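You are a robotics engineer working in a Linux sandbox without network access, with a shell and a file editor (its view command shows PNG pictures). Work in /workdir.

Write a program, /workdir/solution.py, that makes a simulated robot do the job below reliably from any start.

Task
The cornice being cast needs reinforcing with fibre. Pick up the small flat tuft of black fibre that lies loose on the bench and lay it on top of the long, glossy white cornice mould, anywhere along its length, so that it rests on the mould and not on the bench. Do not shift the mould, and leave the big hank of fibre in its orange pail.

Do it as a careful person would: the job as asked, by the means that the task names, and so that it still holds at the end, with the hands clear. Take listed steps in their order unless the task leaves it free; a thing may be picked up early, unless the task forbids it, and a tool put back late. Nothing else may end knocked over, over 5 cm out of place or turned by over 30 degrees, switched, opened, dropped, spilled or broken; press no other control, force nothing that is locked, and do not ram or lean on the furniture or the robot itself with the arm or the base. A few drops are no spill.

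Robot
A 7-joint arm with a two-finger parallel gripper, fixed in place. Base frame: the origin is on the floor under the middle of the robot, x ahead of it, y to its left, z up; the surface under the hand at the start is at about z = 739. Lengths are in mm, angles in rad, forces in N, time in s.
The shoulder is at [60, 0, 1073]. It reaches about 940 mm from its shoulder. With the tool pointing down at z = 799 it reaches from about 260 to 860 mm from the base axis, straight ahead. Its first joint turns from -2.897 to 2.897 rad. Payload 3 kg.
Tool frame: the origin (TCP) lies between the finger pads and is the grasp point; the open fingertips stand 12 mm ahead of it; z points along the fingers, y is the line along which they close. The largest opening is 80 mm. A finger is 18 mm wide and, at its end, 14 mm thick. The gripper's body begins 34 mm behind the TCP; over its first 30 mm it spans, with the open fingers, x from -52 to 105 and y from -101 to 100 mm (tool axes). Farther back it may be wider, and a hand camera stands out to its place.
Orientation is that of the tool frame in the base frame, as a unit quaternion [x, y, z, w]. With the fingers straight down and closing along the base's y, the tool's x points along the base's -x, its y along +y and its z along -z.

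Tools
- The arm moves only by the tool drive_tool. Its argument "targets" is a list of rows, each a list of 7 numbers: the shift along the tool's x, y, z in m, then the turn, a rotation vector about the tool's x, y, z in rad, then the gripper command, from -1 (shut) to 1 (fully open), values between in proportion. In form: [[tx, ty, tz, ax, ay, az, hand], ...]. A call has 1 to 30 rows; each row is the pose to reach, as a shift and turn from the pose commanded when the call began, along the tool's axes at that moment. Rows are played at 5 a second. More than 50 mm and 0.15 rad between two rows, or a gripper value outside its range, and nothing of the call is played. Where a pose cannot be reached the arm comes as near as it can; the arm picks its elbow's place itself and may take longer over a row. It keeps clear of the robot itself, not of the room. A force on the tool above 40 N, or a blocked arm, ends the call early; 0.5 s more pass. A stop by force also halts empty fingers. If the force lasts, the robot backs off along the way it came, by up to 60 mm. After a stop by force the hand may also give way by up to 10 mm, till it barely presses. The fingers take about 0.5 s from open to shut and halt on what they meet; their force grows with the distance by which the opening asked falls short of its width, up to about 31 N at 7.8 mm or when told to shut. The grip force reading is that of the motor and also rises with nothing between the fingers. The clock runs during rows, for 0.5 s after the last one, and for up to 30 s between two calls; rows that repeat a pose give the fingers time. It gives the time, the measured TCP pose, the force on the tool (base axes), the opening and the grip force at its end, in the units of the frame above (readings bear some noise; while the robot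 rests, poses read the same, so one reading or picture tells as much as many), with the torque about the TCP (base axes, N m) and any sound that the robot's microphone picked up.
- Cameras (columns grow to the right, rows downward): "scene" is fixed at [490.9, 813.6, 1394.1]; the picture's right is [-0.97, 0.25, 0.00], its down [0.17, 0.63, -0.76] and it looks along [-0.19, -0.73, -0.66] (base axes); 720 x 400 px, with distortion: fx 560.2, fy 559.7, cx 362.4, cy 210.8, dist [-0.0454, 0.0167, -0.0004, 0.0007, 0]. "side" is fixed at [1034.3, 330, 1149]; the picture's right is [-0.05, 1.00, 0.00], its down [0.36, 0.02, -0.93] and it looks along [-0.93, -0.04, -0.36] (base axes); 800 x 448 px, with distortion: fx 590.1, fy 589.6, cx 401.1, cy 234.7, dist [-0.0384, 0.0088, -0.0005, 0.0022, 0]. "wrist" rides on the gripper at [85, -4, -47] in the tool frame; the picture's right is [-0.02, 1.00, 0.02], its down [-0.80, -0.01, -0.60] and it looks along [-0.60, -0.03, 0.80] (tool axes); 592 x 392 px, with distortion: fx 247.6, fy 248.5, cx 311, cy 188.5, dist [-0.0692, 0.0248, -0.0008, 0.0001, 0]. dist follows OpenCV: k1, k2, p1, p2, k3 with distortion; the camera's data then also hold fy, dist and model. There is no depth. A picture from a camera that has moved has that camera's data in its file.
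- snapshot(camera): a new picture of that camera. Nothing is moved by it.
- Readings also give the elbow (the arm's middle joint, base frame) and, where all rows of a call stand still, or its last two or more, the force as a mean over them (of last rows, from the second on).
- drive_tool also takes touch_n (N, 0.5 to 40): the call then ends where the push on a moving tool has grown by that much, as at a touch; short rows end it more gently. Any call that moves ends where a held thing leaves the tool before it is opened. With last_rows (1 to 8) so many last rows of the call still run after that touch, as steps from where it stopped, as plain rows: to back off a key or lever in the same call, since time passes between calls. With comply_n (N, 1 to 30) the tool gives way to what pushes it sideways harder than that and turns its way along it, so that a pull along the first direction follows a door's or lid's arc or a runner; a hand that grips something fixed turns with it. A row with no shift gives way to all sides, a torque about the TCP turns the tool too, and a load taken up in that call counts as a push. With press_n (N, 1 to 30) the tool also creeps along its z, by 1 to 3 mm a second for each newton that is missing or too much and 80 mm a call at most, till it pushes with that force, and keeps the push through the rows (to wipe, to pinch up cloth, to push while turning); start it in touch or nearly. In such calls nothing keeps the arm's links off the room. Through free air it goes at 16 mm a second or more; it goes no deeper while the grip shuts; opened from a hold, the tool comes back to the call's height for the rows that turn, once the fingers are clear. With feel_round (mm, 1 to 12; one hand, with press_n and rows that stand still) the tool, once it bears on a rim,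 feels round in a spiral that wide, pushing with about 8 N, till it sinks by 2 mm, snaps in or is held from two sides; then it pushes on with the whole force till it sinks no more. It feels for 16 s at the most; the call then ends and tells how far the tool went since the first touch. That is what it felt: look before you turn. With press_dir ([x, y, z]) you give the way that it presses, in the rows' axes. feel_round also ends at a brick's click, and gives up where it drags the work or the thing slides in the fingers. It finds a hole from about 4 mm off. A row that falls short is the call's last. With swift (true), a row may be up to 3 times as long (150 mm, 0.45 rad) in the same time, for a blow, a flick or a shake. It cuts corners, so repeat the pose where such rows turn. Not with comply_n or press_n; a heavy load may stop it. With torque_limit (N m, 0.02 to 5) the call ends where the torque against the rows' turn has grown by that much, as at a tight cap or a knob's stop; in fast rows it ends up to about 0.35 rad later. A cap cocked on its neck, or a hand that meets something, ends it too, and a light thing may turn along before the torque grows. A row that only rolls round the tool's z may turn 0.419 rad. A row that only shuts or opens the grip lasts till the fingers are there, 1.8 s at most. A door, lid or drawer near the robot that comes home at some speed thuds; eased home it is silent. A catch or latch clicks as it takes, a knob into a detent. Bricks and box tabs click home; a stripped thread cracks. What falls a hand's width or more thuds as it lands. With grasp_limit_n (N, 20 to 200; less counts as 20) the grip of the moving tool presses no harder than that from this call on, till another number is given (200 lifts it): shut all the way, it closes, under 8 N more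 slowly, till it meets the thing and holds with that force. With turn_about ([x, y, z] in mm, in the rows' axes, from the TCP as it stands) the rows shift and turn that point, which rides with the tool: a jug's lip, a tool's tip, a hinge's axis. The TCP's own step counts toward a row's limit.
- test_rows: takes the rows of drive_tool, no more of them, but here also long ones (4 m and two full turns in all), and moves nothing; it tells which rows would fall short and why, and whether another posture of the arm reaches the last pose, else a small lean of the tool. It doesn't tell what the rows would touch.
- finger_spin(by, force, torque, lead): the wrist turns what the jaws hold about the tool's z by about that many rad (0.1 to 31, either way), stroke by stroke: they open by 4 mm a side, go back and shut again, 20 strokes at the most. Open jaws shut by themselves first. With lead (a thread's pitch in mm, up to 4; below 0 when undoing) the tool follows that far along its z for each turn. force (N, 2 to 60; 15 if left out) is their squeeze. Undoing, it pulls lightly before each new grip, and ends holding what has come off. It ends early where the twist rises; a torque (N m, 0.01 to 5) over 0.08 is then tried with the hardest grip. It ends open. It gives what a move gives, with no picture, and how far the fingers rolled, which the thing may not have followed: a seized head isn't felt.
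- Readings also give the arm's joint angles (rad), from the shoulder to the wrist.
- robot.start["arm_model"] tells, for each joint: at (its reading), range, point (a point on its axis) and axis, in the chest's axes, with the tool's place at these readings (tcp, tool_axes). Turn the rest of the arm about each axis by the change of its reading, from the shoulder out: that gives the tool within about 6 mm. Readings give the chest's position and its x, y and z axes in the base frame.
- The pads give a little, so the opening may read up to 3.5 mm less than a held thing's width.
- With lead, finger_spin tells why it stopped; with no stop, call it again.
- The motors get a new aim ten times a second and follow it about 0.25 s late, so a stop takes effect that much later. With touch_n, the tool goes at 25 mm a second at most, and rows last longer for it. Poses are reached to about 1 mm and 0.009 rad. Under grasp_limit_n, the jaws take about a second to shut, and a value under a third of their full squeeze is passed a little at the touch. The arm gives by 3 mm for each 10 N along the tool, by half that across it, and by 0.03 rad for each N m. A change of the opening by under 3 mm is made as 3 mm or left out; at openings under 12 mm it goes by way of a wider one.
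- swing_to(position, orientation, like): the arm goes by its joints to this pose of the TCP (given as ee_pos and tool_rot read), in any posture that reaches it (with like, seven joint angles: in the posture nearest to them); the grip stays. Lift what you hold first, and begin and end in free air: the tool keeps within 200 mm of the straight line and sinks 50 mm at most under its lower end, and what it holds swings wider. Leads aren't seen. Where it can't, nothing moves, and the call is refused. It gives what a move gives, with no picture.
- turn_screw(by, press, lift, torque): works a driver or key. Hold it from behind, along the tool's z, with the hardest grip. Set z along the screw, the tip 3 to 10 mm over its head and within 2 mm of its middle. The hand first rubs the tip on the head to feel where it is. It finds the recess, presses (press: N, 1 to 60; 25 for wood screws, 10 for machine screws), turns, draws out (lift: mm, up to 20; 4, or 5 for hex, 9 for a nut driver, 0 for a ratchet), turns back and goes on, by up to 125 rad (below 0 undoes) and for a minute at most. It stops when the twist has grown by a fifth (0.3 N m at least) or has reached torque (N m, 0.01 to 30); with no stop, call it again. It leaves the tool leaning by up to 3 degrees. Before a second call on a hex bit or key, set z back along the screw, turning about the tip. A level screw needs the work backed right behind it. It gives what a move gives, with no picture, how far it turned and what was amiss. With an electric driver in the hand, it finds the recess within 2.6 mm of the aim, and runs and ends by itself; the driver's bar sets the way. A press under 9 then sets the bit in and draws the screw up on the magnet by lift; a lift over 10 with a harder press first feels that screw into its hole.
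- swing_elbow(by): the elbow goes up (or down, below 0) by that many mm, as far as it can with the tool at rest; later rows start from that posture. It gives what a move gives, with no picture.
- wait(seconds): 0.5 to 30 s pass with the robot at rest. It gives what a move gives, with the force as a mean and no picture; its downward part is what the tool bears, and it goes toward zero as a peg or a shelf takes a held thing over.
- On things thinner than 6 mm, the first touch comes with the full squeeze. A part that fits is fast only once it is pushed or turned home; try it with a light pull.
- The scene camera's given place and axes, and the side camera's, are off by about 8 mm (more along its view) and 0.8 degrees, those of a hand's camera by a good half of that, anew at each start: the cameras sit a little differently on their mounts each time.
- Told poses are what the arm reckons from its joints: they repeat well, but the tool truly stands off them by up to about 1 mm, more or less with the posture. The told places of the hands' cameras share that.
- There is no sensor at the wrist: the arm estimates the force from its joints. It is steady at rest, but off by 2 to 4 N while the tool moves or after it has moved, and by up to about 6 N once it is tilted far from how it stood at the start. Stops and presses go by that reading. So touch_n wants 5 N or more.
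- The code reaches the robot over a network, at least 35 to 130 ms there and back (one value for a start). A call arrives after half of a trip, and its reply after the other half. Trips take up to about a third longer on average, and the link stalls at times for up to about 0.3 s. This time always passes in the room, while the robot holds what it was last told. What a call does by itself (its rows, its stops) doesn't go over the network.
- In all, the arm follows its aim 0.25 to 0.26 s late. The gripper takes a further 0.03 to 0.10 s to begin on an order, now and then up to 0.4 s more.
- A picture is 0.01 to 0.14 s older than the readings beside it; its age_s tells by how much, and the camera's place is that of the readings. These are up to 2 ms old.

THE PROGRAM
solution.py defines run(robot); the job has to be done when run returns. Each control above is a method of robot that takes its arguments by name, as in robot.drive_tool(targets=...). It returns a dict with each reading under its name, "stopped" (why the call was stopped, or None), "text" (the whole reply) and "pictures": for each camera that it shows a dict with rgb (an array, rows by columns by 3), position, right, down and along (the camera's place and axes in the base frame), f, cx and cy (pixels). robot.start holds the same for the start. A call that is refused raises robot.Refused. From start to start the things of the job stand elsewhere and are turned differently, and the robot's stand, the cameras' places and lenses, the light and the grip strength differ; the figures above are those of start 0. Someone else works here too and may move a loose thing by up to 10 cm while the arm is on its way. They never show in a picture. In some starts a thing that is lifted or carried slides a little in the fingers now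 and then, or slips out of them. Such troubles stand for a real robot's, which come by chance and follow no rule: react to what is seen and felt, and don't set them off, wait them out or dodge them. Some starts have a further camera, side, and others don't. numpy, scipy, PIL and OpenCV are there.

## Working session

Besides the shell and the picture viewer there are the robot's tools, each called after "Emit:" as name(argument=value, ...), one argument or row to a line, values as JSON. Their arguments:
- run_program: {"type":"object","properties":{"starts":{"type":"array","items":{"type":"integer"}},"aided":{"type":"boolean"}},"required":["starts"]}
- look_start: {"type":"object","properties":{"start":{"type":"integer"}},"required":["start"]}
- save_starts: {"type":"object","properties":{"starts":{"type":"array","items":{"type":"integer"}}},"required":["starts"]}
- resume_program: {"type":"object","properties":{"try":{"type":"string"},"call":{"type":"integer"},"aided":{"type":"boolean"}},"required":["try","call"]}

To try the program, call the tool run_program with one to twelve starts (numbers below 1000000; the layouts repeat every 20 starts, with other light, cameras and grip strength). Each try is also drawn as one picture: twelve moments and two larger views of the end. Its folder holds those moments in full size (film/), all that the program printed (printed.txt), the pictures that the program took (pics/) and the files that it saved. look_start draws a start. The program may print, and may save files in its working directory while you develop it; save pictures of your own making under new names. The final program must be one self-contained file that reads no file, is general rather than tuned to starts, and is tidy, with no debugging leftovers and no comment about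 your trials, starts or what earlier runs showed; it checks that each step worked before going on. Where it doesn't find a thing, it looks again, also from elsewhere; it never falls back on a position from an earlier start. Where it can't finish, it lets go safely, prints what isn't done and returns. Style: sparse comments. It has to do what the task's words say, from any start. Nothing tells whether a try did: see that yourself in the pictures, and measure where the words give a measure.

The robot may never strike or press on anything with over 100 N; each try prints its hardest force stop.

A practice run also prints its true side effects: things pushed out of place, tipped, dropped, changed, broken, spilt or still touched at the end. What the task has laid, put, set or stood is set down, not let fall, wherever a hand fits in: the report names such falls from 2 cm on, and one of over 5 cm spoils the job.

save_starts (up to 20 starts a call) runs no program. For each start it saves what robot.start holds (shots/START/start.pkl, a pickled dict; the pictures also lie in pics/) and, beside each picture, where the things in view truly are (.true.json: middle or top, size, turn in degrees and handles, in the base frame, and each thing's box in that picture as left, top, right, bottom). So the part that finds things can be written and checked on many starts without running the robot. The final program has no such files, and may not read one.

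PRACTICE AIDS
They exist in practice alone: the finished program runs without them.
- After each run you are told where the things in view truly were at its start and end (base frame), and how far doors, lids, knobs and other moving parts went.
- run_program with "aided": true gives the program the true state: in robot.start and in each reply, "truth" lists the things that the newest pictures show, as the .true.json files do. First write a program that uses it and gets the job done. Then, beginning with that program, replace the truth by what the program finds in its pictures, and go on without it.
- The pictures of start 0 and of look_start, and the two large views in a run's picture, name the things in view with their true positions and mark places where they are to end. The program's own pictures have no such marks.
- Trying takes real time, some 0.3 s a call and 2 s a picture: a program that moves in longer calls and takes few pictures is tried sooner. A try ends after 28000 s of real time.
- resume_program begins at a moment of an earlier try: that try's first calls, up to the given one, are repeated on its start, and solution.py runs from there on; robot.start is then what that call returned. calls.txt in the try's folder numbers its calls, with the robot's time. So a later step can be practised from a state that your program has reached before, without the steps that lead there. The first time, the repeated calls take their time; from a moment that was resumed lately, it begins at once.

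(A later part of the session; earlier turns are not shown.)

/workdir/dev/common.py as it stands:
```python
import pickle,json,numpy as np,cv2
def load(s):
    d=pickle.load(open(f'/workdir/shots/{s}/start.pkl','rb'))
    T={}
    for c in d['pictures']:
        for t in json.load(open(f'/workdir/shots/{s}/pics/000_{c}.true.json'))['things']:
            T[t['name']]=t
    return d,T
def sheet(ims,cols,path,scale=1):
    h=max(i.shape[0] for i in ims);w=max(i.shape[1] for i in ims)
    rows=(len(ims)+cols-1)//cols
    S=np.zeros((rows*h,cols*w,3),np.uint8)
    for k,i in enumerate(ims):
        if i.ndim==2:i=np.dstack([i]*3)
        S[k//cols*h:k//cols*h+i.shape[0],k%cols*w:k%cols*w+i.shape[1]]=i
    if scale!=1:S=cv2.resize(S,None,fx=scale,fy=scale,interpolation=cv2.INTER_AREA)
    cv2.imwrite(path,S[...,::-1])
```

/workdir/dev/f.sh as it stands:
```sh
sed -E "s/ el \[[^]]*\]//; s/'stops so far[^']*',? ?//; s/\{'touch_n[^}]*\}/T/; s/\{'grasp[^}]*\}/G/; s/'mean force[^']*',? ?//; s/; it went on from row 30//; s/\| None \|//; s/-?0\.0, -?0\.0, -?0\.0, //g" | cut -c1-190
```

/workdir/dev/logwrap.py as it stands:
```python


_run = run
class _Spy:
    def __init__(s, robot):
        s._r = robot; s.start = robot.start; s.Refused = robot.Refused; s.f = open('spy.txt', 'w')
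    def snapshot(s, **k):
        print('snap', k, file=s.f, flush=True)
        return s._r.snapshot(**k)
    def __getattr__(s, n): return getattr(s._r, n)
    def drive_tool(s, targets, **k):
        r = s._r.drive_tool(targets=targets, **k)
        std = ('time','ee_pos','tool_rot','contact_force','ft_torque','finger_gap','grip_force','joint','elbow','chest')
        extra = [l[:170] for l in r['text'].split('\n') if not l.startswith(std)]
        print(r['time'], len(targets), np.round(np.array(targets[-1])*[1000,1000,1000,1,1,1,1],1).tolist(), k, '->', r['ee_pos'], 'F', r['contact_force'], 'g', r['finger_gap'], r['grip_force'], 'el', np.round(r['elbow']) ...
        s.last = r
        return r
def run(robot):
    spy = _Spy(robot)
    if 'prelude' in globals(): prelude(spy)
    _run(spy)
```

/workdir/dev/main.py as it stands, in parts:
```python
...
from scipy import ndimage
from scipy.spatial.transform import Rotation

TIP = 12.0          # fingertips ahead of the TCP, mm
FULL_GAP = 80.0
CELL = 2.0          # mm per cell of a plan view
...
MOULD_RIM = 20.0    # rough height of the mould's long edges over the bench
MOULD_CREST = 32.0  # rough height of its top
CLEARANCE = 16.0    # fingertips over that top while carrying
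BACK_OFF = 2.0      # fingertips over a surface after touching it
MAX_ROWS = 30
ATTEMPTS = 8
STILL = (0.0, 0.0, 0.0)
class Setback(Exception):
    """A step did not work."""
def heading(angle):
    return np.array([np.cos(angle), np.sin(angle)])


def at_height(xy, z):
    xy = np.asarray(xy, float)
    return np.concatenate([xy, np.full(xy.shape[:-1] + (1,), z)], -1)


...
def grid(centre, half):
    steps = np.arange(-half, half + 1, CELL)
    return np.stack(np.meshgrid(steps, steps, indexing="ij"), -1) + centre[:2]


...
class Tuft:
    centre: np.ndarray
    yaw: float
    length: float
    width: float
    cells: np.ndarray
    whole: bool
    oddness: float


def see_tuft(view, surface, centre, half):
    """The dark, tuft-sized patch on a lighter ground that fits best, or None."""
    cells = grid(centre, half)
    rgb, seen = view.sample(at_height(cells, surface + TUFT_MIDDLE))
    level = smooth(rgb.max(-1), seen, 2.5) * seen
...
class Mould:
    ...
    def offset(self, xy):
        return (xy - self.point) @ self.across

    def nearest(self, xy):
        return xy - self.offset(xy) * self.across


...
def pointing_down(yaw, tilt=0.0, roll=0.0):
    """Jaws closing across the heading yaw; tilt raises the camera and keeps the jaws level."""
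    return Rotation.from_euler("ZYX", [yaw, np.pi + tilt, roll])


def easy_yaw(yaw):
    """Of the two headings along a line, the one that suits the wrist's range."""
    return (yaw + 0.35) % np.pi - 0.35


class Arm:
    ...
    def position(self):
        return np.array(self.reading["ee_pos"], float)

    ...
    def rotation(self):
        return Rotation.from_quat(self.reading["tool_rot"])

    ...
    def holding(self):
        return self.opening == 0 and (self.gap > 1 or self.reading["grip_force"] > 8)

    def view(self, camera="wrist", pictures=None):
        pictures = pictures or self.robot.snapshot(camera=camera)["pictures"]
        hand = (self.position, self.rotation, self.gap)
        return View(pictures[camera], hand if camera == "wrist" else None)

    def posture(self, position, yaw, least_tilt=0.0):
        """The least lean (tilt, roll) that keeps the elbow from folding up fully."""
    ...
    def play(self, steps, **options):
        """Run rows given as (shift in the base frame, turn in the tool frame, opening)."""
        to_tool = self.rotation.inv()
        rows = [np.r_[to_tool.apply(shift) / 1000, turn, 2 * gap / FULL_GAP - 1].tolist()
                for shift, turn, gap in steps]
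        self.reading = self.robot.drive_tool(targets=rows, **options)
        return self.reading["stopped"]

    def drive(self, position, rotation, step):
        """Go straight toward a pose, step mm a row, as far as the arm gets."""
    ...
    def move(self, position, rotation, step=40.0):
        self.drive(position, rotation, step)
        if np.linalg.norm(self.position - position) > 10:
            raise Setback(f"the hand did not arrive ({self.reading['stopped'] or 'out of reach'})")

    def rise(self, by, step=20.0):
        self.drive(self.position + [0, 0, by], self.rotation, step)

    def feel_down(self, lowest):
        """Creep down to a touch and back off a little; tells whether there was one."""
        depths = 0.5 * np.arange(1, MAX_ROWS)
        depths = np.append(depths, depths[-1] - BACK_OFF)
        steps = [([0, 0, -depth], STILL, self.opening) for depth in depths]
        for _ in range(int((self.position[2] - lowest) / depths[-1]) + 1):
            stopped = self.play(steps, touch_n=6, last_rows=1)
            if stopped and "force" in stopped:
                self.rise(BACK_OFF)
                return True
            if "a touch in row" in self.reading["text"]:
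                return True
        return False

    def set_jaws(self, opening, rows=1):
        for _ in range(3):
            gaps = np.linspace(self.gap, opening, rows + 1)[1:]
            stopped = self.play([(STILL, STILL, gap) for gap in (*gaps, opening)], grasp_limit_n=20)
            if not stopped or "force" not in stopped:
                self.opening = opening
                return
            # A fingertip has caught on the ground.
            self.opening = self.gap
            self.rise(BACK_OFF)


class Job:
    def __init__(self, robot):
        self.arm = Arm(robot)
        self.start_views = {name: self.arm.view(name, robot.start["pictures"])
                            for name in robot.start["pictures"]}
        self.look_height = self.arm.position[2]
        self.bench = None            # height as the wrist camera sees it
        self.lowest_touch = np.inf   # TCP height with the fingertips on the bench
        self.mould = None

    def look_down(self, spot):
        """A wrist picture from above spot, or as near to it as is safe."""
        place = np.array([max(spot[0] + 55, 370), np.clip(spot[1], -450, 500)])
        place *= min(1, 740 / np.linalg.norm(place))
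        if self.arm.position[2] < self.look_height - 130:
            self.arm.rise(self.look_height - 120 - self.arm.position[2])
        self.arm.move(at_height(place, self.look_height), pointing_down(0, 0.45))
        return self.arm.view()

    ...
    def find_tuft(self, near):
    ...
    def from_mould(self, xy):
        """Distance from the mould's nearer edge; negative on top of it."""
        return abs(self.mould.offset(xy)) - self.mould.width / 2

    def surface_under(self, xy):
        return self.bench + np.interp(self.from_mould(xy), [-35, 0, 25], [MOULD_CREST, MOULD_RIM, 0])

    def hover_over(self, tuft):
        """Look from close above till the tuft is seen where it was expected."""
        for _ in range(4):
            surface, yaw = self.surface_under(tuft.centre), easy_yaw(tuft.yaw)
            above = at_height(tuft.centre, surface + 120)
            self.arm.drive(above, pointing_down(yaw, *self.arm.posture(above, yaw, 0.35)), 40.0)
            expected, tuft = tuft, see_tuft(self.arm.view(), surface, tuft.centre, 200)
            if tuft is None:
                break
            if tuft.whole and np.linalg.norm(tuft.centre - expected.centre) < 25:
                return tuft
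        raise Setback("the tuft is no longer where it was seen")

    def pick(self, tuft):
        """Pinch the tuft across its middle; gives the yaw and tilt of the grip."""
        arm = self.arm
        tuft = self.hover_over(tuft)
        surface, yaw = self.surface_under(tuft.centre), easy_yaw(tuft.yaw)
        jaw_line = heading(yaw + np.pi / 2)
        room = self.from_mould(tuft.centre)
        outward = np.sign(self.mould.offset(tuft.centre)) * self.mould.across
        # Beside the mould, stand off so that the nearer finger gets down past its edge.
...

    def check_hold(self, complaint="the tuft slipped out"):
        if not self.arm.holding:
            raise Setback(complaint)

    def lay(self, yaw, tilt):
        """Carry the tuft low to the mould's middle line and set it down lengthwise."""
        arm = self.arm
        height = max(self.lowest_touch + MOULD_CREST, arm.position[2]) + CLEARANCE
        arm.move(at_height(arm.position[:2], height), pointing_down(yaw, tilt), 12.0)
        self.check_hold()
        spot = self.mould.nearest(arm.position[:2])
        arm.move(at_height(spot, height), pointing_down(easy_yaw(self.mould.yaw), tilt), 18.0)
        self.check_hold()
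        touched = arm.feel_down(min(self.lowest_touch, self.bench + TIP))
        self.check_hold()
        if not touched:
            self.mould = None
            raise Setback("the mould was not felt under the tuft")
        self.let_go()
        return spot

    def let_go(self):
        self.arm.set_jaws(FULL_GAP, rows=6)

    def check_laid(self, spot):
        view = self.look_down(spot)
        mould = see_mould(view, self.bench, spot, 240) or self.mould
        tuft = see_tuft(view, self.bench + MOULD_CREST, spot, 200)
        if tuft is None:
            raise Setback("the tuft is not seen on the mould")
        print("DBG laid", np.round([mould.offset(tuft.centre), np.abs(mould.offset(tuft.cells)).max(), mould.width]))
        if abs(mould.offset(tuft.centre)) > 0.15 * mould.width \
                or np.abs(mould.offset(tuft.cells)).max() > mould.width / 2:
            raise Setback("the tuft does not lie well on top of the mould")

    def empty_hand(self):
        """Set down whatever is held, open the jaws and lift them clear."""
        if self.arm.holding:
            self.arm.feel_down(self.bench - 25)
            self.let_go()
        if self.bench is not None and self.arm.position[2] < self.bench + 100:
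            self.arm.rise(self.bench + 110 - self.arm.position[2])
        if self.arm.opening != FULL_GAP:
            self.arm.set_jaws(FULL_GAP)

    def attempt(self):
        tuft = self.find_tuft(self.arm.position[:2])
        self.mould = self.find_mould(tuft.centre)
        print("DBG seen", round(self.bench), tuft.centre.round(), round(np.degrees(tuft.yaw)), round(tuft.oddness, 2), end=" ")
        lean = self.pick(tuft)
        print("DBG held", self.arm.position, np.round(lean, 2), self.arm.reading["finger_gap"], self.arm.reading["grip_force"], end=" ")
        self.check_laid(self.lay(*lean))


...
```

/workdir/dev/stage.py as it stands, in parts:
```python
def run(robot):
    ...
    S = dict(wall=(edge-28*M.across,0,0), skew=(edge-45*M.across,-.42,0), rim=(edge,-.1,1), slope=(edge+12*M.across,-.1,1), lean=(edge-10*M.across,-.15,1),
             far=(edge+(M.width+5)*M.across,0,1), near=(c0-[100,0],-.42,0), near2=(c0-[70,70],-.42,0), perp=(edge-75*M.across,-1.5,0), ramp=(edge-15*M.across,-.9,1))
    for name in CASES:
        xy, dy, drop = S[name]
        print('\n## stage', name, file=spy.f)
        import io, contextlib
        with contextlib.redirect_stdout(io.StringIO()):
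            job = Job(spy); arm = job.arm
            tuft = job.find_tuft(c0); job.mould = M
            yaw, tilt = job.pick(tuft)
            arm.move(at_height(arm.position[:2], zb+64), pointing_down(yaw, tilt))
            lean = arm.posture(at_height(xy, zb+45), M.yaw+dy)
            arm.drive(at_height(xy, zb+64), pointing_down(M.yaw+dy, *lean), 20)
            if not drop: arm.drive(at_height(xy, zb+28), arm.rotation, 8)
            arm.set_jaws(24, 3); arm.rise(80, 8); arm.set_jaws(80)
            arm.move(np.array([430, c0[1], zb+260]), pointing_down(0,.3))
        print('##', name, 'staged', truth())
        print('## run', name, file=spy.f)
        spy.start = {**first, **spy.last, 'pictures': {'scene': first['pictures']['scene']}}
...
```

View /workdir/dev/all_scene.png

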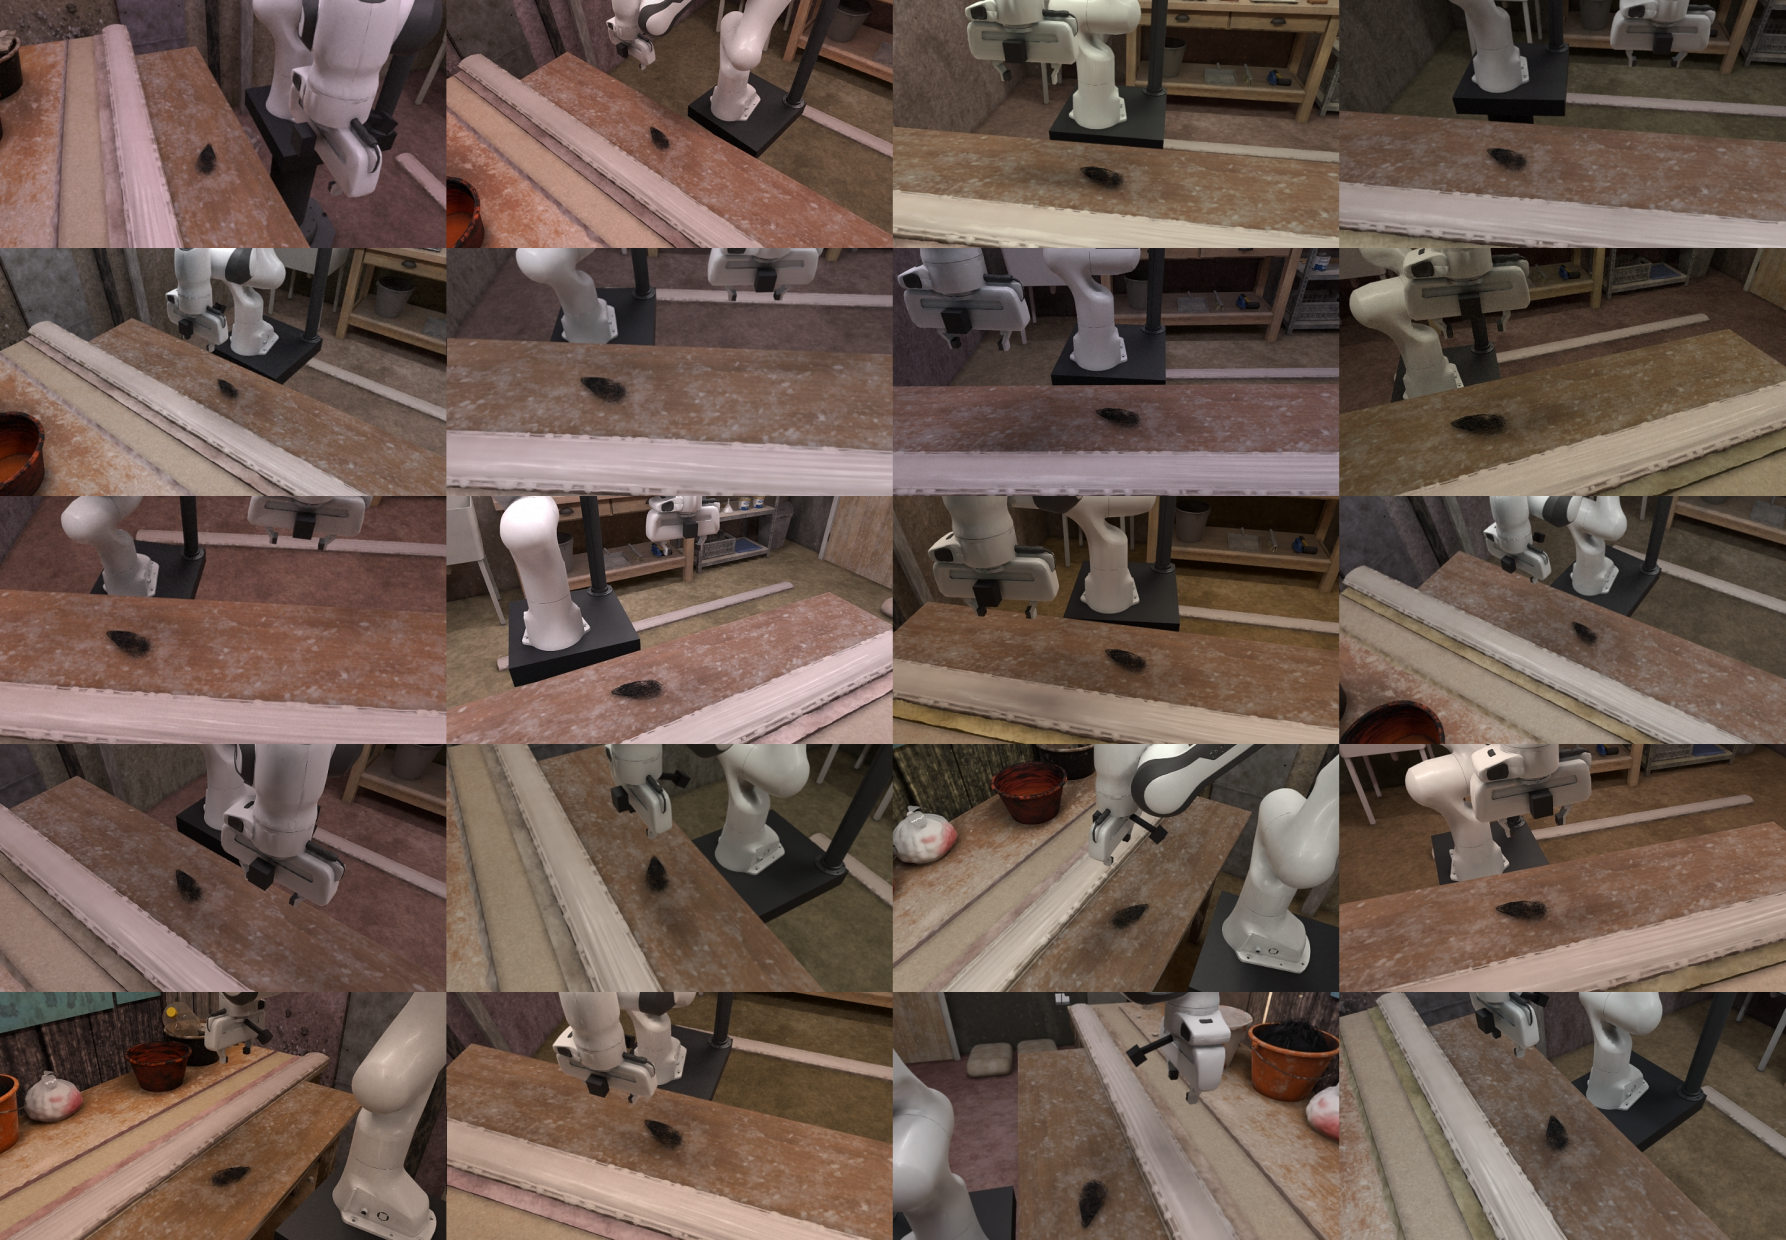

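View /workdir/start0/pics/000_scene.png

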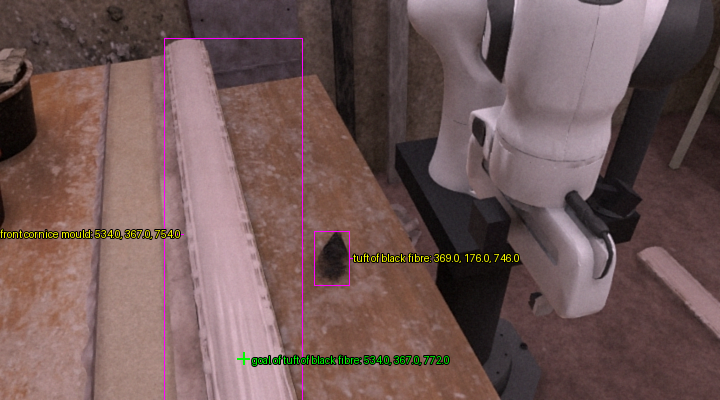

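```bash
cd /workdir && cp dev/main.py dev/main_v2.py && python3 - <<'E'
s=open('dev/main.py').read()
def rep(a,b,cnt=1):
    global s
    assert s.count(a)>=1,a
    s=s.replace(a,b) if cnt==0 else s.replace(a,b,cnt)
def between(a,b,new):
    global s
    i=s.index(a); j=s.index(b,i)
    s=s[:i]+new+s[j:]

rep('''        return self.opening == 0 and (self.gap > 1 or self.reading["grip_force"] > 8)
''','''        return self.opening == 0 and self.gap > 2

    @property
    def tip_height(self):
        """Height of the fingers' lowest corner."""
        slopes = np.abs(self.rotation.as_matrix()[2])
        return self.position[2] - slopes @ [9, self.gap / 2 + 14, TIP]
''')
between('    def feel_down(','    def set_jaws(','''    def feel_down(self, lowest):
        """Creep the fingertips down to lowest or a touch, then back off; True on a touch."""
        calls = int(np.ceil((self.tip_height - lowest) / (CREEP * (MAX_ROWS - 1))))
        for left in range(calls, 0, -1):
            way = max((self.tip_height - lowest) / left, CREEP)
            count = min(int(np.ceil(way / CREEP)), MAX_ROWS - 1)
            depths = (*np.linspace(0, way, count + 1)[1:], way - BACK_OFF)
            stopped = self.play([([0, 0, -depth], STILL, self.opening) for depth in depths],
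                                touch_n=6, last_rows=1)
            if stopped and "force" in stopped:
                self.rise(BACK_OFF)
                return True
            if "a touch in row" in self.reading["text"]:
                return True
        return False

''')
rep('MAX_ROWS = 30\n','CREEP = 0.5         # mm a row while feeling for one\nMAX_ROWS = 30\n')
rep('''        self.bench = None            # height as the wrist camera sees it
        self.lowest_touch = np.inf   # TCP height with the fingertips on the bench
''','''        self.bench = None
        self.bench_felt = False
''')
rep("place *= min(1, 740 / np.linalg.norm(place))","place *= min(1, 680 / np.linalg.norm(place))")
rep('''    def hover_over(self''','''    def feel_bench(self, tuft):
        """Touch the bench at arm's length, where contact is gentle, clear of tuft and mould."""
        arm, mould = self.arm, self.mould
        near_side = np.sign(mould.offset(arm.shoulder[:2])) * mould.across
        lane = mould.nearest(tuft.centre) + (mould.width / 2 + 70) * near_side
        spots = [lane + along * heading(mould.yaw) for along in range(-600, 601, 10)
                 if abs(along) > 220]
        spot = min(spots, key=lambda xy: abs(np.linalg.norm(xy - arm.shoulder[:2]) - 530)
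                   + np.linalg.norm(xy - tuft.centre) / 5)
        arm.move(at_height(spot, self.bench + 120), pointing_down(easy_yaw(mould.yaw)))
        arm.set_jaws(0)
        arm.move(at_height(spot, self.bench + TIP + 35), arm.rotation, 15.0)
        touched = arm.feel_down(self.bench - 40)
        height = arm.tip_height - BACK_OFF
        arm.rise(100)
        arm.set_jaws(FULL_GAP)
        if not touched or height > self.bench + 28:
            self.bench = None
            raise Setback("the bench was not felt where it was seen")
        print("DBG bench seen", self.bench, "felt", round(height, 1), spot.round(), end=" ")
        self.bench, self.bench_felt = height, True

    def hover_over(self''')
between('    def pick(self','    def check_hold(','''    def plan_grip(self, tuft):
        """Spot and yaw at which the fingers straddle the tuft and get down past the mould."""
        if not 0 < self.from_mould(tuft.centre) < 80:
            return tuft.centre, easy_yaw(tuft.yaw)

        def cost(grip):
            spot, yaw = grip
            axes = np.array([heading(yaw), heading(yaw + np.pi / 2)])
            room = self.from_mould(spot) - np.abs(axes @ self.mould.across) @ [10, 64]
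            x, y = np.abs(axes @ (tuft.cells - spot).T)
            pinched = ((x < 10) & (y < 38)).sum() * CELL ** 2
            trodden = ((x < 10) & (y >= 38) & (y < 56)).sum() * CELL ** 2
            return (max(8 - room, 0) + max(600 - pinched, 0) / 100 + trodden / 150
                    + np.linalg.norm(spot - tuft.centre) / 30 + abs(np.sin(yaw - tuft.yaw)))

        spots = grid(tuft.centre, 48)[::3, ::3].reshape(-1, 2)
        yaws = easy_yaw(tuft.yaw + np.radians(np.arange(0, 180, 15)))
        return min(((spot, yaw) for spot in spots for yaw in yaws), key=cost)

    def pick(self, tuft):
        """Pinch the tuft; gives its angle to the hand, the hand's tilt and where it was taken."""
        arm = self.arm
        tuft = self.hover_over(tuft)
        surface = self.surface_under(tuft.centre)
        spot, yaw = self.plan_grip(tuft)
        tilt, roll = arm.posture(at_height(spot, surface + TIP + 30), yaw)
        highest = self.bench + (MOULD_CREST if self.from_mould(spot) < 70 else 10)
        arm.move(at_height(spot, highest + TIP + 25 + 50 * abs(roll)),
                 pointing_down(yaw, tilt, roll))

        below = see_tuft(arm.view(), surface, tuft.centre, 130)
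        print("DBG grip", (spot - tuft.centre).round(), np.round([yaw - easy_yaw(tuft.yaw), tilt, roll], 2), "low", below and round(below.overlap(tuft), 2), end=" ")
        if below is None or below.overlap(tuft) < 0.7:
            raise Setback("the tuft is not between the fingers")

        # On the curved mould, or with the hand rolled, the jaws narrow and sink by stages.
        uneven = self.from_mould(spot) <= 0 or abs(roll) > 0.01
        for opening in (FULL_GAP, 66, 54, 42, 30) if uneven else (FULL_GAP,):
            if opening != arm.opening:
                arm.set_jaws(opening)
            arm.feel_down(self.bench + BACK_OFF)
        arm.set_jaws(0)
        self.check_hold("the jaws shut on nothing")
        return yaw, tilt

''')
between('    def lay(self','    def check_laid(','''    def lay(self, yaw, tilt):
        """Carry the tuft low to the mould's middle line and set it down lengthwise."""
        arm = self.arm
        height = self.bench + MOULD_CREST + CLEARANCE + TIP
        arm.drive(at_height(arm.position[:2], height), arm.rotation, 12.0)
        self.check_hold()
        spot = self.mould.nearest(arm.position[:2])
        arm.move(at_height(spot, height), pointing_down(easy_yaw(self.mould.yaw), tilt), 18.0)
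        self.check_hold()
        touched = arm.feel_down(self.bench + MOULD_RIM / 2)
        self.check_hold()
        if not touched:
            raise Setback("the mould was not felt under the tuft")
        print("DBG crest", round(arm.tip_height - BACK_OFF - self.bench, 1), "gap", arm.gap, end=" ")
        self.let_go()
        return spot

    def let_go(self):
        """Open slowly, beside the mould only as far as there is room, and lift the fingers."""
        room = self.from_mould(self.arm.position[:2])
        self.arm.set_jaws(FULL_GAP if room < 0 else np.clip(2 * room - 60, 28, FULL_GAP), rows=6)
        self.arm.rise(35, 8.0)
        if self.arm.opening != FULL_GAP:
            self.arm.set_jaws(FULL_GAP)

''')
between('    def empty_hand(','    def attempt(','''    def empty_hand(self):
        """Set down whatever may be held and lift the open hand clear."""
        if self.bench_felt and self.arm.opening != FULL_GAP:
            self.arm.feel_down(self.bench + BACK_OFF)
            self.let_go()
        if self.bench is not None and self.arm.position[2] < self.bench + 100:
            self.arm.rise(self.bench + 110 - self.arm.position[2])
        if self.arm.opening != FULL_GAP:
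            self.arm.set_jaws(FULL_GAP)

''')
rep('''        lean = self.pick(tuft)
''','''        if not self.bench_felt:
            self.feel_bench(tuft)
        lean = self.pick(tuft)
''')
rep('''"""Pinch the tuft; gives its angle to the hand, the hand's tilt and where it was taken."""''','''"""Pinch the tuft with the fingertips just clear of the bench; gives the hand's lean."""''')
open('dev/main.py','w').write(s)
E
cat dev/main.py dev/logwrap.py > solution.py; python3 -c "import solution"
```

```text
(no output)
```

Emit:
run_program(
  starts=[333,338,339,320,321,326],
)

```text
start 333: the program crashed; ended at 40 s after 19 calls; force stops 0; side effects: none; picture: runs/014_start333/film.png
truly, at the start (base frame, mm): tuft of black fibre middle [362.0, 22.0, 829.0]; front cornice mould middle [557.0, 230.0, 838.0], turned -90.0 degrees
truly, at the end (base frame, mm): tuft of black fibre middle [362.0, 22.0, 829.0]; front cornice mould middle [557.0, 230.0, 838.0], turned -90.0 degrees
DBG seen 816 [363.  24.] 67 0.46 DBG bench seen 816.3 felt 822.6 [433. 373.] Traceback (most recent call last):
  File "<frozen runpy>", line 203, in _run_module_as_main
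  File "<frozen runpy>", line 88, in _run_code
  File "solution.py", line 582, in run
    _run(spy)
    ~~~~^^^^^
  File "solution.py", line 554, in run
    job.attempt()
    ~~~~~~~~~~~^^
  File "solution.py", line 545, in attempt
    lean = self.pick(tuft)
  File "solution.py", line 475, in pick
    print("DBG grip", (spot - tuft.centre).round(), np.round([yaw - easy_yaw(tuft.yaw), tilt, roll], 2), "low", below and round(below.overlap(tuft), 2), end=" ")
                                                                                                                                ^^^^^^^^^^^^^
AttributeError: 'Tuft' object has no attribute 'overlap'

start 338: the program crashed; ended at 44 s after 20 calls; force stops 0; side effects: none; picture: runs/014_start338/film.png
truly, at the start (base frame, mm): tuft of black fibre middle [356.0, 26.0, 844.0]; front cornice mould middle [551.0, 239.0, 854.0], turned -89.0 degrees
truly, at the end (base frame, mm): tuft of black fibre middle [356.0, 26.0, 844.0]; front cornice mould middle [551.0, 239.0, 854.0], turned -89.0 degrees
DBG seen 839 [350.  21.] 69 0.41 DBG bench seen 838.7 felt 837.2 [406. 403.] Traceback (most recent call last):
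  File "<frozen runpy>", line 203, in _run_module_as_main
  File "<frozen runpy>", line 88, in _run_code
  File "solution.py", line 582, in run
    _run(spy)
    ~~~~^^^^^
  File "solution.py", line 554, in run
    job.attempt()
    ~~~~~~~~~~~^^
  File "solution.py", line 545, in attempt
    lean = self.pick(tuft)
  File "solution.py", line 475, in pick
    print("DBG grip", (spot - tuft.centre).round(), np.round([yaw - easy_yaw(tuft.yaw), tilt, roll], 2), "low", below and round(below.overlap(tuft), 2), end=" ")
                                                                                                                                ^^^^^^^^^^^^^
AttributeError: 'Tuft' object has no attribute 'overlap'

start 339: the program crashed; ended at 44 s after 20 calls; force stops 0; side effects: none; picture: runs/014_start339/film.png
truly, at the start (base frame, mm): tuft of black fibre middle [356.0, 98.0, 835.0]; front cornice mould middle [573.0, 280.0, 844.0], turned -97.0 degrees
truly, at the end (base frame, mm): tuft of black fibre middle [356.0, 98.0, 835.0]; front cornice mould middle [573.0, 280.0, 844.0], turned -97.0 degrees
DBG seen 833 [350.  87.] 62 0.46 DBG bench seen 832.8 felt 828.0 [446. 357.] Traceback (most recent call last):
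  File "<frozen runpy>", line 203, in _run_module_as_main
  File "<frozen runpy>", line 88, in _run_code
  File "solution.py", line 582, in run
    _run(spy)
    ~~~~^^^^^
  File "solution.py", line 554, in run
    job.attempt()
    ~~~~~~~~~~~^^
  File "solution.py", line 545, in attempt
    lean = self.pick(tuft)
  File "solution.py", line 475, in pick
    print("DBG grip", (spot - tuft.centre).round(), np.round([yaw - easy_yaw(tuft.yaw), tilt, roll], 2), "low", below and round(below.overlap(tuft), 2), end=" ")
                                                                                                                                ^^^^^^^^^^^^^
AttributeError: 'Tuft' object has no attribute 'overlap'

start 320: the program crashed; ended at 44 s after 20 calls; force stops 0; side effects: none; picture: runs/014_start320/film.png
truly, at the start (base frame, mm): tuft of black fibre middle [370.0, 176.0, 746.0]; front cornice mould middle [534.0, 367.0, 754.0], turned -87.0 degrees
truly, at the end (base frame, mm): tuft of black fibre middle [370.0, 176.0, 746.0]; front cornice mould middle [534.0, 367.0, 754.0], turned -87.0 degrees
DBG seen 740 [371. 174.] 70 0.56 DBG bench seen 740.0999999999999 felt 739.7 [408. 406.] Traceback (most recent call last):
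  File "<frozen runpy>", line 203, in _run_module_as_main
  File "<frozen runpy>", line 88, in _run_code
  File "solution.py", line 582, in run
    _run(spy)
    ~~~~^^^^^
  File "solution.py", line 554, in run
    job.attempt()
    ~~~~~~~~~~~^^
  File "solution.py", line 545, in attempt
    lean = self.pick(tuft)
  File "solution.py", line 475, in pick
    print("DBG grip", (spot - tuft.centre).round(), np.round([yaw - easy_yaw(tuft.yaw), tilt, roll], 2), "low", below and round(below.overlap(tuft), 2), end=" ")
                                                                                                                                ^^^^^^^^^^^^^
AttributeError: 'Tuft' object has no attribute 'overlap'

start 321: the program crashed; ended at 38 s after 19 calls; force stops 0; side effects: none; picture: runs/014_start321/film.png
truly, at the start (base frame, mm): tuft of black fibre middle [392.0, -62.0, 779.0]; front cornice mould middle [551.0, 148.0, 788.0], turned -84.0 degrees; plaster chip middle [771.0, 402.0, 778.0], turned 123.0 degrees
truly, at the end (base frame, mm): tuft of black fibre middle [392.0, -62.0, 779.0]; front cornice mould middle [551.0, 148.0, 788.0], turned -84.0 degrees
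DBG seen 766 [391. -62.] 74 0.49 DBG bench seen 765.5 felt 772.7 [ 478. -324.] Traceback (most recent call last):
  File "<frozen runpy>", line 203, in _run_module_as_main
  File "<frozen runpy>", line 88, in _run_code
  File "solution.py", line 582, in run
    _run(spy)
    ~~~~^^^^^
  File "solution.py", line 554, in run
    job.attempt()
    ~~~~~~~~~~~^^
  File "solution.py", line 545, in attempt
    lean = self.pick(tuft)
  File "solution.py", line 475, in pick
    print("DBG grip", (spot - tuft.centre).round(), np.round([yaw - easy_yaw(tuft.yaw), tilt, roll], 2), "low", below and round(below.overlap(tuft), 2), end=" ")
                                                                                                                                ^^^^^^^^^^^^^
AttributeError: 'Tuft' object has no attribute 'overlap'

start 326: the program crashed; ended at 53 s after 21 calls; force stops 0; side effects: none; picture: runs/014_start326/film.png
truly, at the start (base frame, mm): tuft of black fibre middle [351.0, 104.0, 756.0]; front cornice mould middle [509.0, 307.0, 764.0], turned -84.0 degrees
truly, at the end (base frame, mm): tuft of black fibre middle [351.0, 104.0, 756.0]; front cornice mould middle [509.0, 307.0, 764.0], turned -84.0 degrees
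DBG seen 768 [347.  98.] 72 0.54 DBG bench seen 767.5 felt 749.7 [368. 432.] Traceback (most recent call last):
  File "<frozen runpy>", line 203, in _run_module_as_main
  File "<frozen runpy>", line 88, in _run_code
  File "solution.py", line 582, in run
    _run(spy)
    ~~~~^^^^^
  File "solution.py", line 554, in run
    job.attempt()
    ~~~~~~~~~~~^^
  File "solution.py", line 545, in attempt
    lean = self.pick(tuft)
  File "solution.py", line 475, in pick
    print("DBG grip", (spot - tuft.centre).round(), np.round([yaw - easy_yaw(tuft.yaw), tilt, roll], 2), "low", below and round(below.overlap(tuft), 2), end=" ")
                                                                                                                                ^^^^^^^^^^^^^
AttributeError: 'Tuft' object has no attribute 'overlap'
```

```bash
cd /workdir && cat > dev/v.py <<'E'
import sys; sys.path.insert(0,'dev')
from common import *
for s in range(20):
    d,T=load(s)
    m=T['front cornice mould']; a=np.radians(m['yaw']+90); ac=np.array([np.cos(a),np.sin(a)])
    print(s, m['foot_top_z'], [(k[:14], round((np.array(t['centre'][:2])-m['centre'][:2])@ac), t.get('size')) for k,t in T.items() if k[:4] not in('fron',)])
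E
python3 dev/v.py
python3 - <<'E'
s=open('/workdir/dev/main.py').read()
def rep(a,b):
    global s
    assert s.count(a)==1,a
    s=s.replace(a,b)
rep('''    oddness: float

''','''    oddness: float

    def overlap(self, other):
        """The share of this outline that lies on, or close to, the other."""
        return np.mean(KDTree(other.cells).query(self.cells)[0] < 8)

''')
rep("from scipy.spatial.transform","from scipy.spatial import KDTree\nfrom scipy.spatial.transform")
rep("below.overlap(tuft) < 0.7","below.overlap(tuft) < 0.85")
rep("self.bench + TIP + 35), arm.rotation, 15.0)","self.bench + TIP + 45), arm.rotation, 15.0)")
rep("arm.feel_down(self.bench - 40)","arm.feel_down(self.bench - 42)")
rep("height > self.bench + 28","height > self.bench + 35")
open('/workdir/dev/main.py','w').write(s)
E
cat dev/main.py dev/logwrap.py > solution.py; python3 -m pyflakes dev/main.py; python3 -c "import solution"
```

```text
0 [739.0, 769.0] [('tuft of black ', -175, None)]
1 [772.0, 803.0] [('tuft of black ', -180, None)]
2 [757.0, 788.0] [('tuft of black ', -181, None)]
3 [744.0, 773.0] [('tuft of black ', -175, None)]
4 [752.0, 781.0] [('tuft of black ', -177, None)]
5 [853.0, 887.0] [('tuft of black ', -201, None)]
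6 [749.0, 779.0] [('tuft of black ', -178, None)]
7 [854.0, 888.0] [('tuft of black ', -205, None)]
8 [871.0, 906.0] [('tuft of black ', -205, None)]
9 [745.0, 775.0] [('tuft of black ', -177, None)]
10 [756.0, 786.0] [('tuft of black ', -177, None)]
11 [785.0, 817.0] [('tuft of black ', -182, None)]
12 [771.0, 802.0] [('tuft of black ', -181, None)]
13 [822.0, 855.0] [('tuft of black ', -195, None)]
14 [775.0, 806.0] [('tuft of black ', -182, None)]
15 [830.0, 863.0] [('tuft of black ', -195, None)]
16 [741.0, 771.0] [('tuft of black ', -176, None)]
17 [822.0, 855.0] [('tuft of black ', -194, None)]
18 [837.0, 871.0] [('tuft of black ', -199, None)]
19 [828.0, 861.0] [('tuft of black ', -193, None)]
python3.13: No module named pyflakes
```

Emit:
run_program(
  starts=[333,338,339,326],
)

```text
start 333: the program ran to its end; ended at 88 s after 32 calls; force stops 0; side effects: none; picture: runs/015_start333/film.png
truly, at the start (base frame, mm): tuft of black fibre middle [362.0, 22.0, 829.0]; front cornice mould middle [557.0, 230.0, 838.0], turned -90.0 degrees
truly, at the end (base frame, mm): tuft of black fibre middle [558.0, 21.0, 862.0]; front cornice mould middle [557.0, 230.0, 838.0], turned -90.0 degrees
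DBG seen 816 [363.  24.] 67 0.48 DBG bench seen 816.3 felt 822.5 [433. 373.] DBG grip [0. 0.] [0. 0. 0.] low 1.0 DBG held [360.5  20.7 838.9] [1.17 0.  ] 5.5 27.7 DBG crest 33.2 gap 5.9 DBG laid [  2.  29. 116.]
Done: the tuft lies on top of the mould.

start 338: the program ran to its end; ended at 94 s after 33 calls; force stops 0; side effects: none; picture: runs/015_start338/film.png
truly, at the start (base frame, mm): tuft of black fibre middle [356.0, 26.0, 844.0]; front cornice mould middle [551.0, 239.0, 854.0], turned -89.0 degrees
truly, at the end (base frame, mm): tuft of black fibre middle [548.0, 33.0, 878.0]; front cornice mould middle [551.0, 239.0, 854.0], turned -89.0 degrees
DBG seen 839 [350.  21.] 70 0.42 DBG bench seen 838.7 felt 837.2 [406. 403.] DBG grip [0. 0.] [0.   0.05 0.  ] low 1.0 DBG held [355.4  17.3 853.8] [1.2  0.05] 7.3 18.6 DBG crest 33.2 gap 7.3 DBG laid [ -4.  31. 122.]
Done: the tuft lies on top of the mould.

start 339: the program ran to its end; ended at 89 s after 33 calls; force stops 0; side effects: none; picture: runs/015_start339/film.png
truly, at the start (base frame, mm): tuft of black fibre middle [356.0, 98.0, 835.0]; front cornice mould middle [573.0, 280.0, 844.0], turned -97.0 degrees
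truly, at the end (base frame, mm): tuft of black fibre middle [544.0, 75.0, 868.0]; front cornice mould middle [573.0, 280.0, 844.0], turned -97.0 degrees
DBG seen 833 [350.  87.] 62 0.46 DBG bench seen 832.8 felt 828.0 [446. 357.] DBG grip [0. 0.] [0. 0. 0.] low 1.0 DBG held [361.3  90.3 844. ] [1.07 0.  ] 6.3 20.4 DBG crest 32.4 gap 6.1 DBG laid [ -2.  29. 122.]
Done: the tuft lies on top of the mould.

start 326: the program ran to its end; ended at 100 s after 34 calls; force stops 0; side effects: none; picture: runs/015_start326/film.png
truly, at the start (base frame, mm): tuft of black fibre middle [351.0, 104.0, 756.0]; front cornice mould middle [509.0, 307.0, 764.0], turned -84.0 degrees
truly, at the end (base frame, mm): tuft of black fibre middle [523.0, 119.0, 786.0]; front cornice mould middle [509.0, 307.0, 764.0], turned -84.0 degrees
DBG seen 768 [347.  98.] 72 0.55 DBG bench seen 767.5 felt 749.8 [369. 432.] DBG grip [0. 0.] [0. 0. 0.] low 0.95 DBG held [354.6 104.4 766.1] [1.26 0.  ] 6.1 20.2 DBG crest 30.1 gap 6.1 DBG laid [ -2.  27. 114.]
Done: the tuft lies on top of the mould.
```

```bash
cd /workdir && cat runs/015_start338/spy.txt | sh dev/f.sh; python3 - <<'E'
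s=open('/workdir/dev/stage.py').read()
s=s.replace('''            tuft = job.find_tuft(c0); job.mould = M
            yaw, tilt = job.pick(tuft)
''','''            job.bench, job.bench_felt, job.mould, job.look_height = zb+.5, True, M, zb+250
            for k in range(4):
                try:
                    tuft = job.find_tuft(c0+[100,0])
                    yaw, tilt = job.pick(tuft); break
                except Setback as e:
                    job.empty_hand()
            else: return
''')
s=s.replace("        _run(spy)\n        print('   ->'","        _J = Job.__init__\n        def init(self, r):\n            _J(self, r); self.bench, self.bench_felt, self.look_height = zb+.5, True, zb+250\n        Job.__init__ = init\n        _run(spy)\n        Job.__init__ = _J\n        print('   ->'")
open('/workdir/dev/stage.py','w').write(s)
E
cat dev/main.py dev/logwrap.py dev/stage.py > solution.py; echo "CASES='near2 near skew wall lean far'.split()" >> solution.py
```

```text
2.1 7 [41.6, -251.3, 0.1, 0.0, 0.4, 0.0, 1.0] {} -> [396.7, 68.7, 1143.5] F [-0.6, -1.6, 0.8] g 79.9 0.0  []
snap {'camera': 'wrist'}
4.1 3 [0.1, 119.1, 0.5, 1.0] {} -> [396.6, 186.5, 1143.4] F [1.0, -2.2, 1.0] g 79.9 0.0  []
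snap {'camera': 'wrist'}
snap {'camera': 'wrist'}
7.4 7 [-211.0, -161.2, -39.4, 1.0] {} -> [604.6, 27.1, 1088.5] F [1.8, -2.8, -0.3] g 79.9 0.0  []
snap {'camera': 'wrist'}
10.8 13 [123.3, 375.8, 201.8, 0.4, -0.4, -1.6, 1.0] {} -> [406.4, 404.0, 960.9] F [0.8, -0.6, 0.4] g 79.9 0.0  []
12.9 2 [-1.0] G -> [407.4, 402.5, 960.5] F [0.1, -0.8, 1.1] g 0.0 14.3  []
14.5 5 [-0.1, 1.0, 64.8, -1.0] {} -> [405.7, 402.8, 895.2] F [1.3, -0.7, 0.3] g 0.0 14.7  []
21.0 30 [0.0, -0.0, 12.4, -1.0] T -> [405.7, 403.0, 882.6] F [0.9, -2.6, -0.8] g 0.0 14.2  []
27.6 30 [0.0, -0.0, 12.8, -1.0] T -> [405.7, 402.9, 870.3] F [0.1, -1.9, 0.3] g 0.0 14.2  []
34.2 30 [0.0, -0.0, 13.4, -1.0] T -> [405.5, 403.0, 856.7] F [1.0, -1.7, 0.5] g 0.0 14.4  []
39.2 30 [0.0, -0.0, 14.0, -1.0] T -> [405.6, 403.4, 851.2] F [1.2, -0.5, -0.2] g 0.0 14.6  ['a touch in row 19']
41.0 6 [-0.0, 0.3, -100.0, -1.0] {} -> [405.2, 402.8, 951.0] F [1.1, -1.5, -1.0] g 0.0 14.8  []
42.4 2 [1.0] G -> [405.3, 402.9, 951.0] F [1.0, -1.4, -0.9] g 79.9 0.1  []
45.1 10 [380.4, 65.9, -6.0, -0.1, 0.3, 0.4, 1.0] {} -> [349.5, 20.7, 956.0] F [1.2, -2.1, 2.0] g 79.9 0.0  []
snap {'camera': 'wrist'}
46.3 3 [-23.2, -6.7, 68.0, -0.0, -0.3, 0.0, 1.0] {} -> [355.6, 17.9, 884.5] F [-0.3, -1.7, 1.1] g 79.9 0.1  []
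snap {'camera': 'wrist'}
51.6 23 [-0.5, 0.0, 8.9, 1.0] T -> [355.3, 17.4, 875.1] F [0.6, -1.0, -0.5] g 79.9 0.1  []
57.1 25 [-0.5, 0.0, 9.7, 1.0] T -> [355.8, 17.0, 865.6] F [1.8, -1.8, -0.7] g 79.9 0.0  []
63.5 29 [-0.6, 0.0, 11.8, 1.0] T -> [355.4, 17.3, 853.8] F [0.0, -1.1, 0.1] g 79.9 0.0  []
65.9 2 [-1.0] G -> [355.4, 17.3, 853.8] F [0.0, -1.1, 0.1] g 7.3 18.6  []
67.2 4 [2.3, -0.1, -43.3, -1.0] {} -> [354.9, 17.5, 896.7] F [1.3, -1.2, 1.6] g 7.3 18.0  []
70.0 11 [-73.6, -177.7, -3.9, 0.0, -0.0, -0.4, -1.0] {} -> [548.2, 23.3, 897.4] F [0.8, -2.0, 0.0] g 7.3 18.4  []
76.0 27 [-0.5, -0.0, 10.6, -1.0] T -> [547.7, 22.6, 886.7] F [0.1, -0.3, 0.9] g 7.3 17.9  []
80.2 29 [-0.6, 0.0, 11.5, -1.0] T -> [547.9, 22.4, 884.8] F [-0.5, -0.4, 0.8] g 7.3 18.4  ['a touch in row 15; it went on from row 29']
87.9 7 [1.0] G -> [547.8, 22.5, 885.0] F [-0.5, -0.4, 0.7] g 79.9 0.0  []
89.5 5 [1.8, 0.0, -35.0, 1.0] {} -> [547.4, 22.2, 920.6] F [-1.0, -0.8, 0.3] g 79.9 0.1  []
90.7 3 [2.4, -0.1, -48.0, 1.0] {} -> [547.7, 22.2, 968.8] F [0.0, -0.6, 1.4] g 79.9 0.0  []
93.8 13 [6.8, -54.7, -119.6, -0.4, 0.3, 1.6, 1.0] {} -> [602.8, 22.6, 1088.3] F [1.3, -0.6, 0.5] g 79.9 0.1  []
snap {'camera': 'wrist'}
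```

Emit:
run_program(
  starts=[26,38],
  aided=true,
)

```text
start 26: the program ran to its end; ended at 355 s after 212 calls; force stops 0; side effects: none; picture: runs/016_start26/film.png
truly, at the start (base frame, mm): tuft of black fibre middle [351.0, 104.0, 756.0]; front cornice mould middle [509.0, 307.0, 764.0], turned -84.0 degrees
truly, at the end (base frame, mm): tuft of black fibre middle [247.0, 92.0, 756.0]; front cornice mould middle [509.0, 307.0, 764.0], turned -84.0 degrees
## near2 staged [274.0, 14.0] off -264 h 7 top 15
DBG seen 750 [273.  10.] 60 0.61 DBG grip [0. 0.] [0.  0.5 0. ] low 0.99 DBG held [274.6  12.2 769.5] [1.07 0.5 ] 8.7 15.5 Setback: the tuft slipped out.
DBG seen 750 [349. -30.] 58 0.55 DBG grip [0. 0.] [0. 0. 0.] low 1.0 DBG held [351.4 -29.4 766.1] [1.01 0.  ] 6.1 20.9 DBG crest 30.3 gap 6.5 DBG laid [ -0.  25. 106.]
Done: the tuft lies on top of the mould.
   -> [539.0, -9.0] off -3 h 37 top 45
## near staged [247.0, 92.0] off -283 h 7 top 15
DBG seen 750 [247.  88.] 63 0.61 Setback: the tuft is no longer where it was seen.
DBG seen 750 [250.  93.] 62 0.76 Setback: the tuft is no longer where it was seen.
DBG seen 750 [250.  92.] 62 0.78 Setback: the tuft is no longer where it was seen.
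DBG seen 750 [250.  93.] 63 0.76 Setback: the tuft is no longer where it was seen.
DBG seen 750 [250.  93.] 62 0.74 Setback: the tuft is no longer where it was seen.
DBG seen 750 [250.  93.] 62 0.72 Setback: the tuft is no longer where it was seen.
DBG seen 750 [250.  94.] 63 0.8 Setback: the tuft is no longer where it was seen.
DBG seen 750 [250.  93.] 62 0.79 Setback: the tuft is no longer where it was seen.
Not done: the tuft could not be laid on the mould.
   -> [247.0, 92.0] off -283 h 7 top 15

start 38: the program ran to its end; ended at 313 s after 203 calls; force stops 0; side effects: none; picture: runs/016_start38/film.png
truly, at the start (base frame, mm): tuft of black fibre middle [356.0, 26.0, 844.0]; front cornice mould middle [551.0, 239.0, 854.0], turned -89.0 degrees
truly, at the end (base frame, mm): tuft of black fibre middle [204.0, -21.0, 844.0]; front cornice mould middle [551.0, 239.0, 854.0], turned -89.0 degrees; lid middle [1009.0, -398.0, 1142.0], turned 33.0 degrees
## near2 staged [277.0, -52.0] off -279 h 7 top 17
DBG seen 838 [276. -61.] 62 0.43 DBG grip [0. 0.] [ 0.   0.6 -0.1] low 0.0 Setback: the tuft is not between the fingers.
DBG seen 838 [276. -61.] 63 0.43 DBG grip [0. 0.] [ 0.    0.55 -0.1 ] low 0.0 Setback: the tuft is not between the fingers.
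DBG seen 838 [276. -61.] 62 0.41 DBG grip [0. 0.] [ 0.   0.6 -0.1] low 0.0 Setback: the tuft is not between the fingers.
DBG seen 838 [276. -61.] 62 0.42 DBG grip [0. 0.] [ 0.   0.6 -0.1] low 1.0 DBG held [280.7 -57.6 860.7] [1.08 0.6 ] 3.1 28.5 Setback: the tuft slipped out.
Setback: the tuft was not found.
Setback: the tuft was not found.
Setback: the tuft was not found.
Setback: the tuft was not found.
Not done: the tuft could not be laid on the mould.
   -> [204.0, -21.0] off -351 h 7 top 17
```

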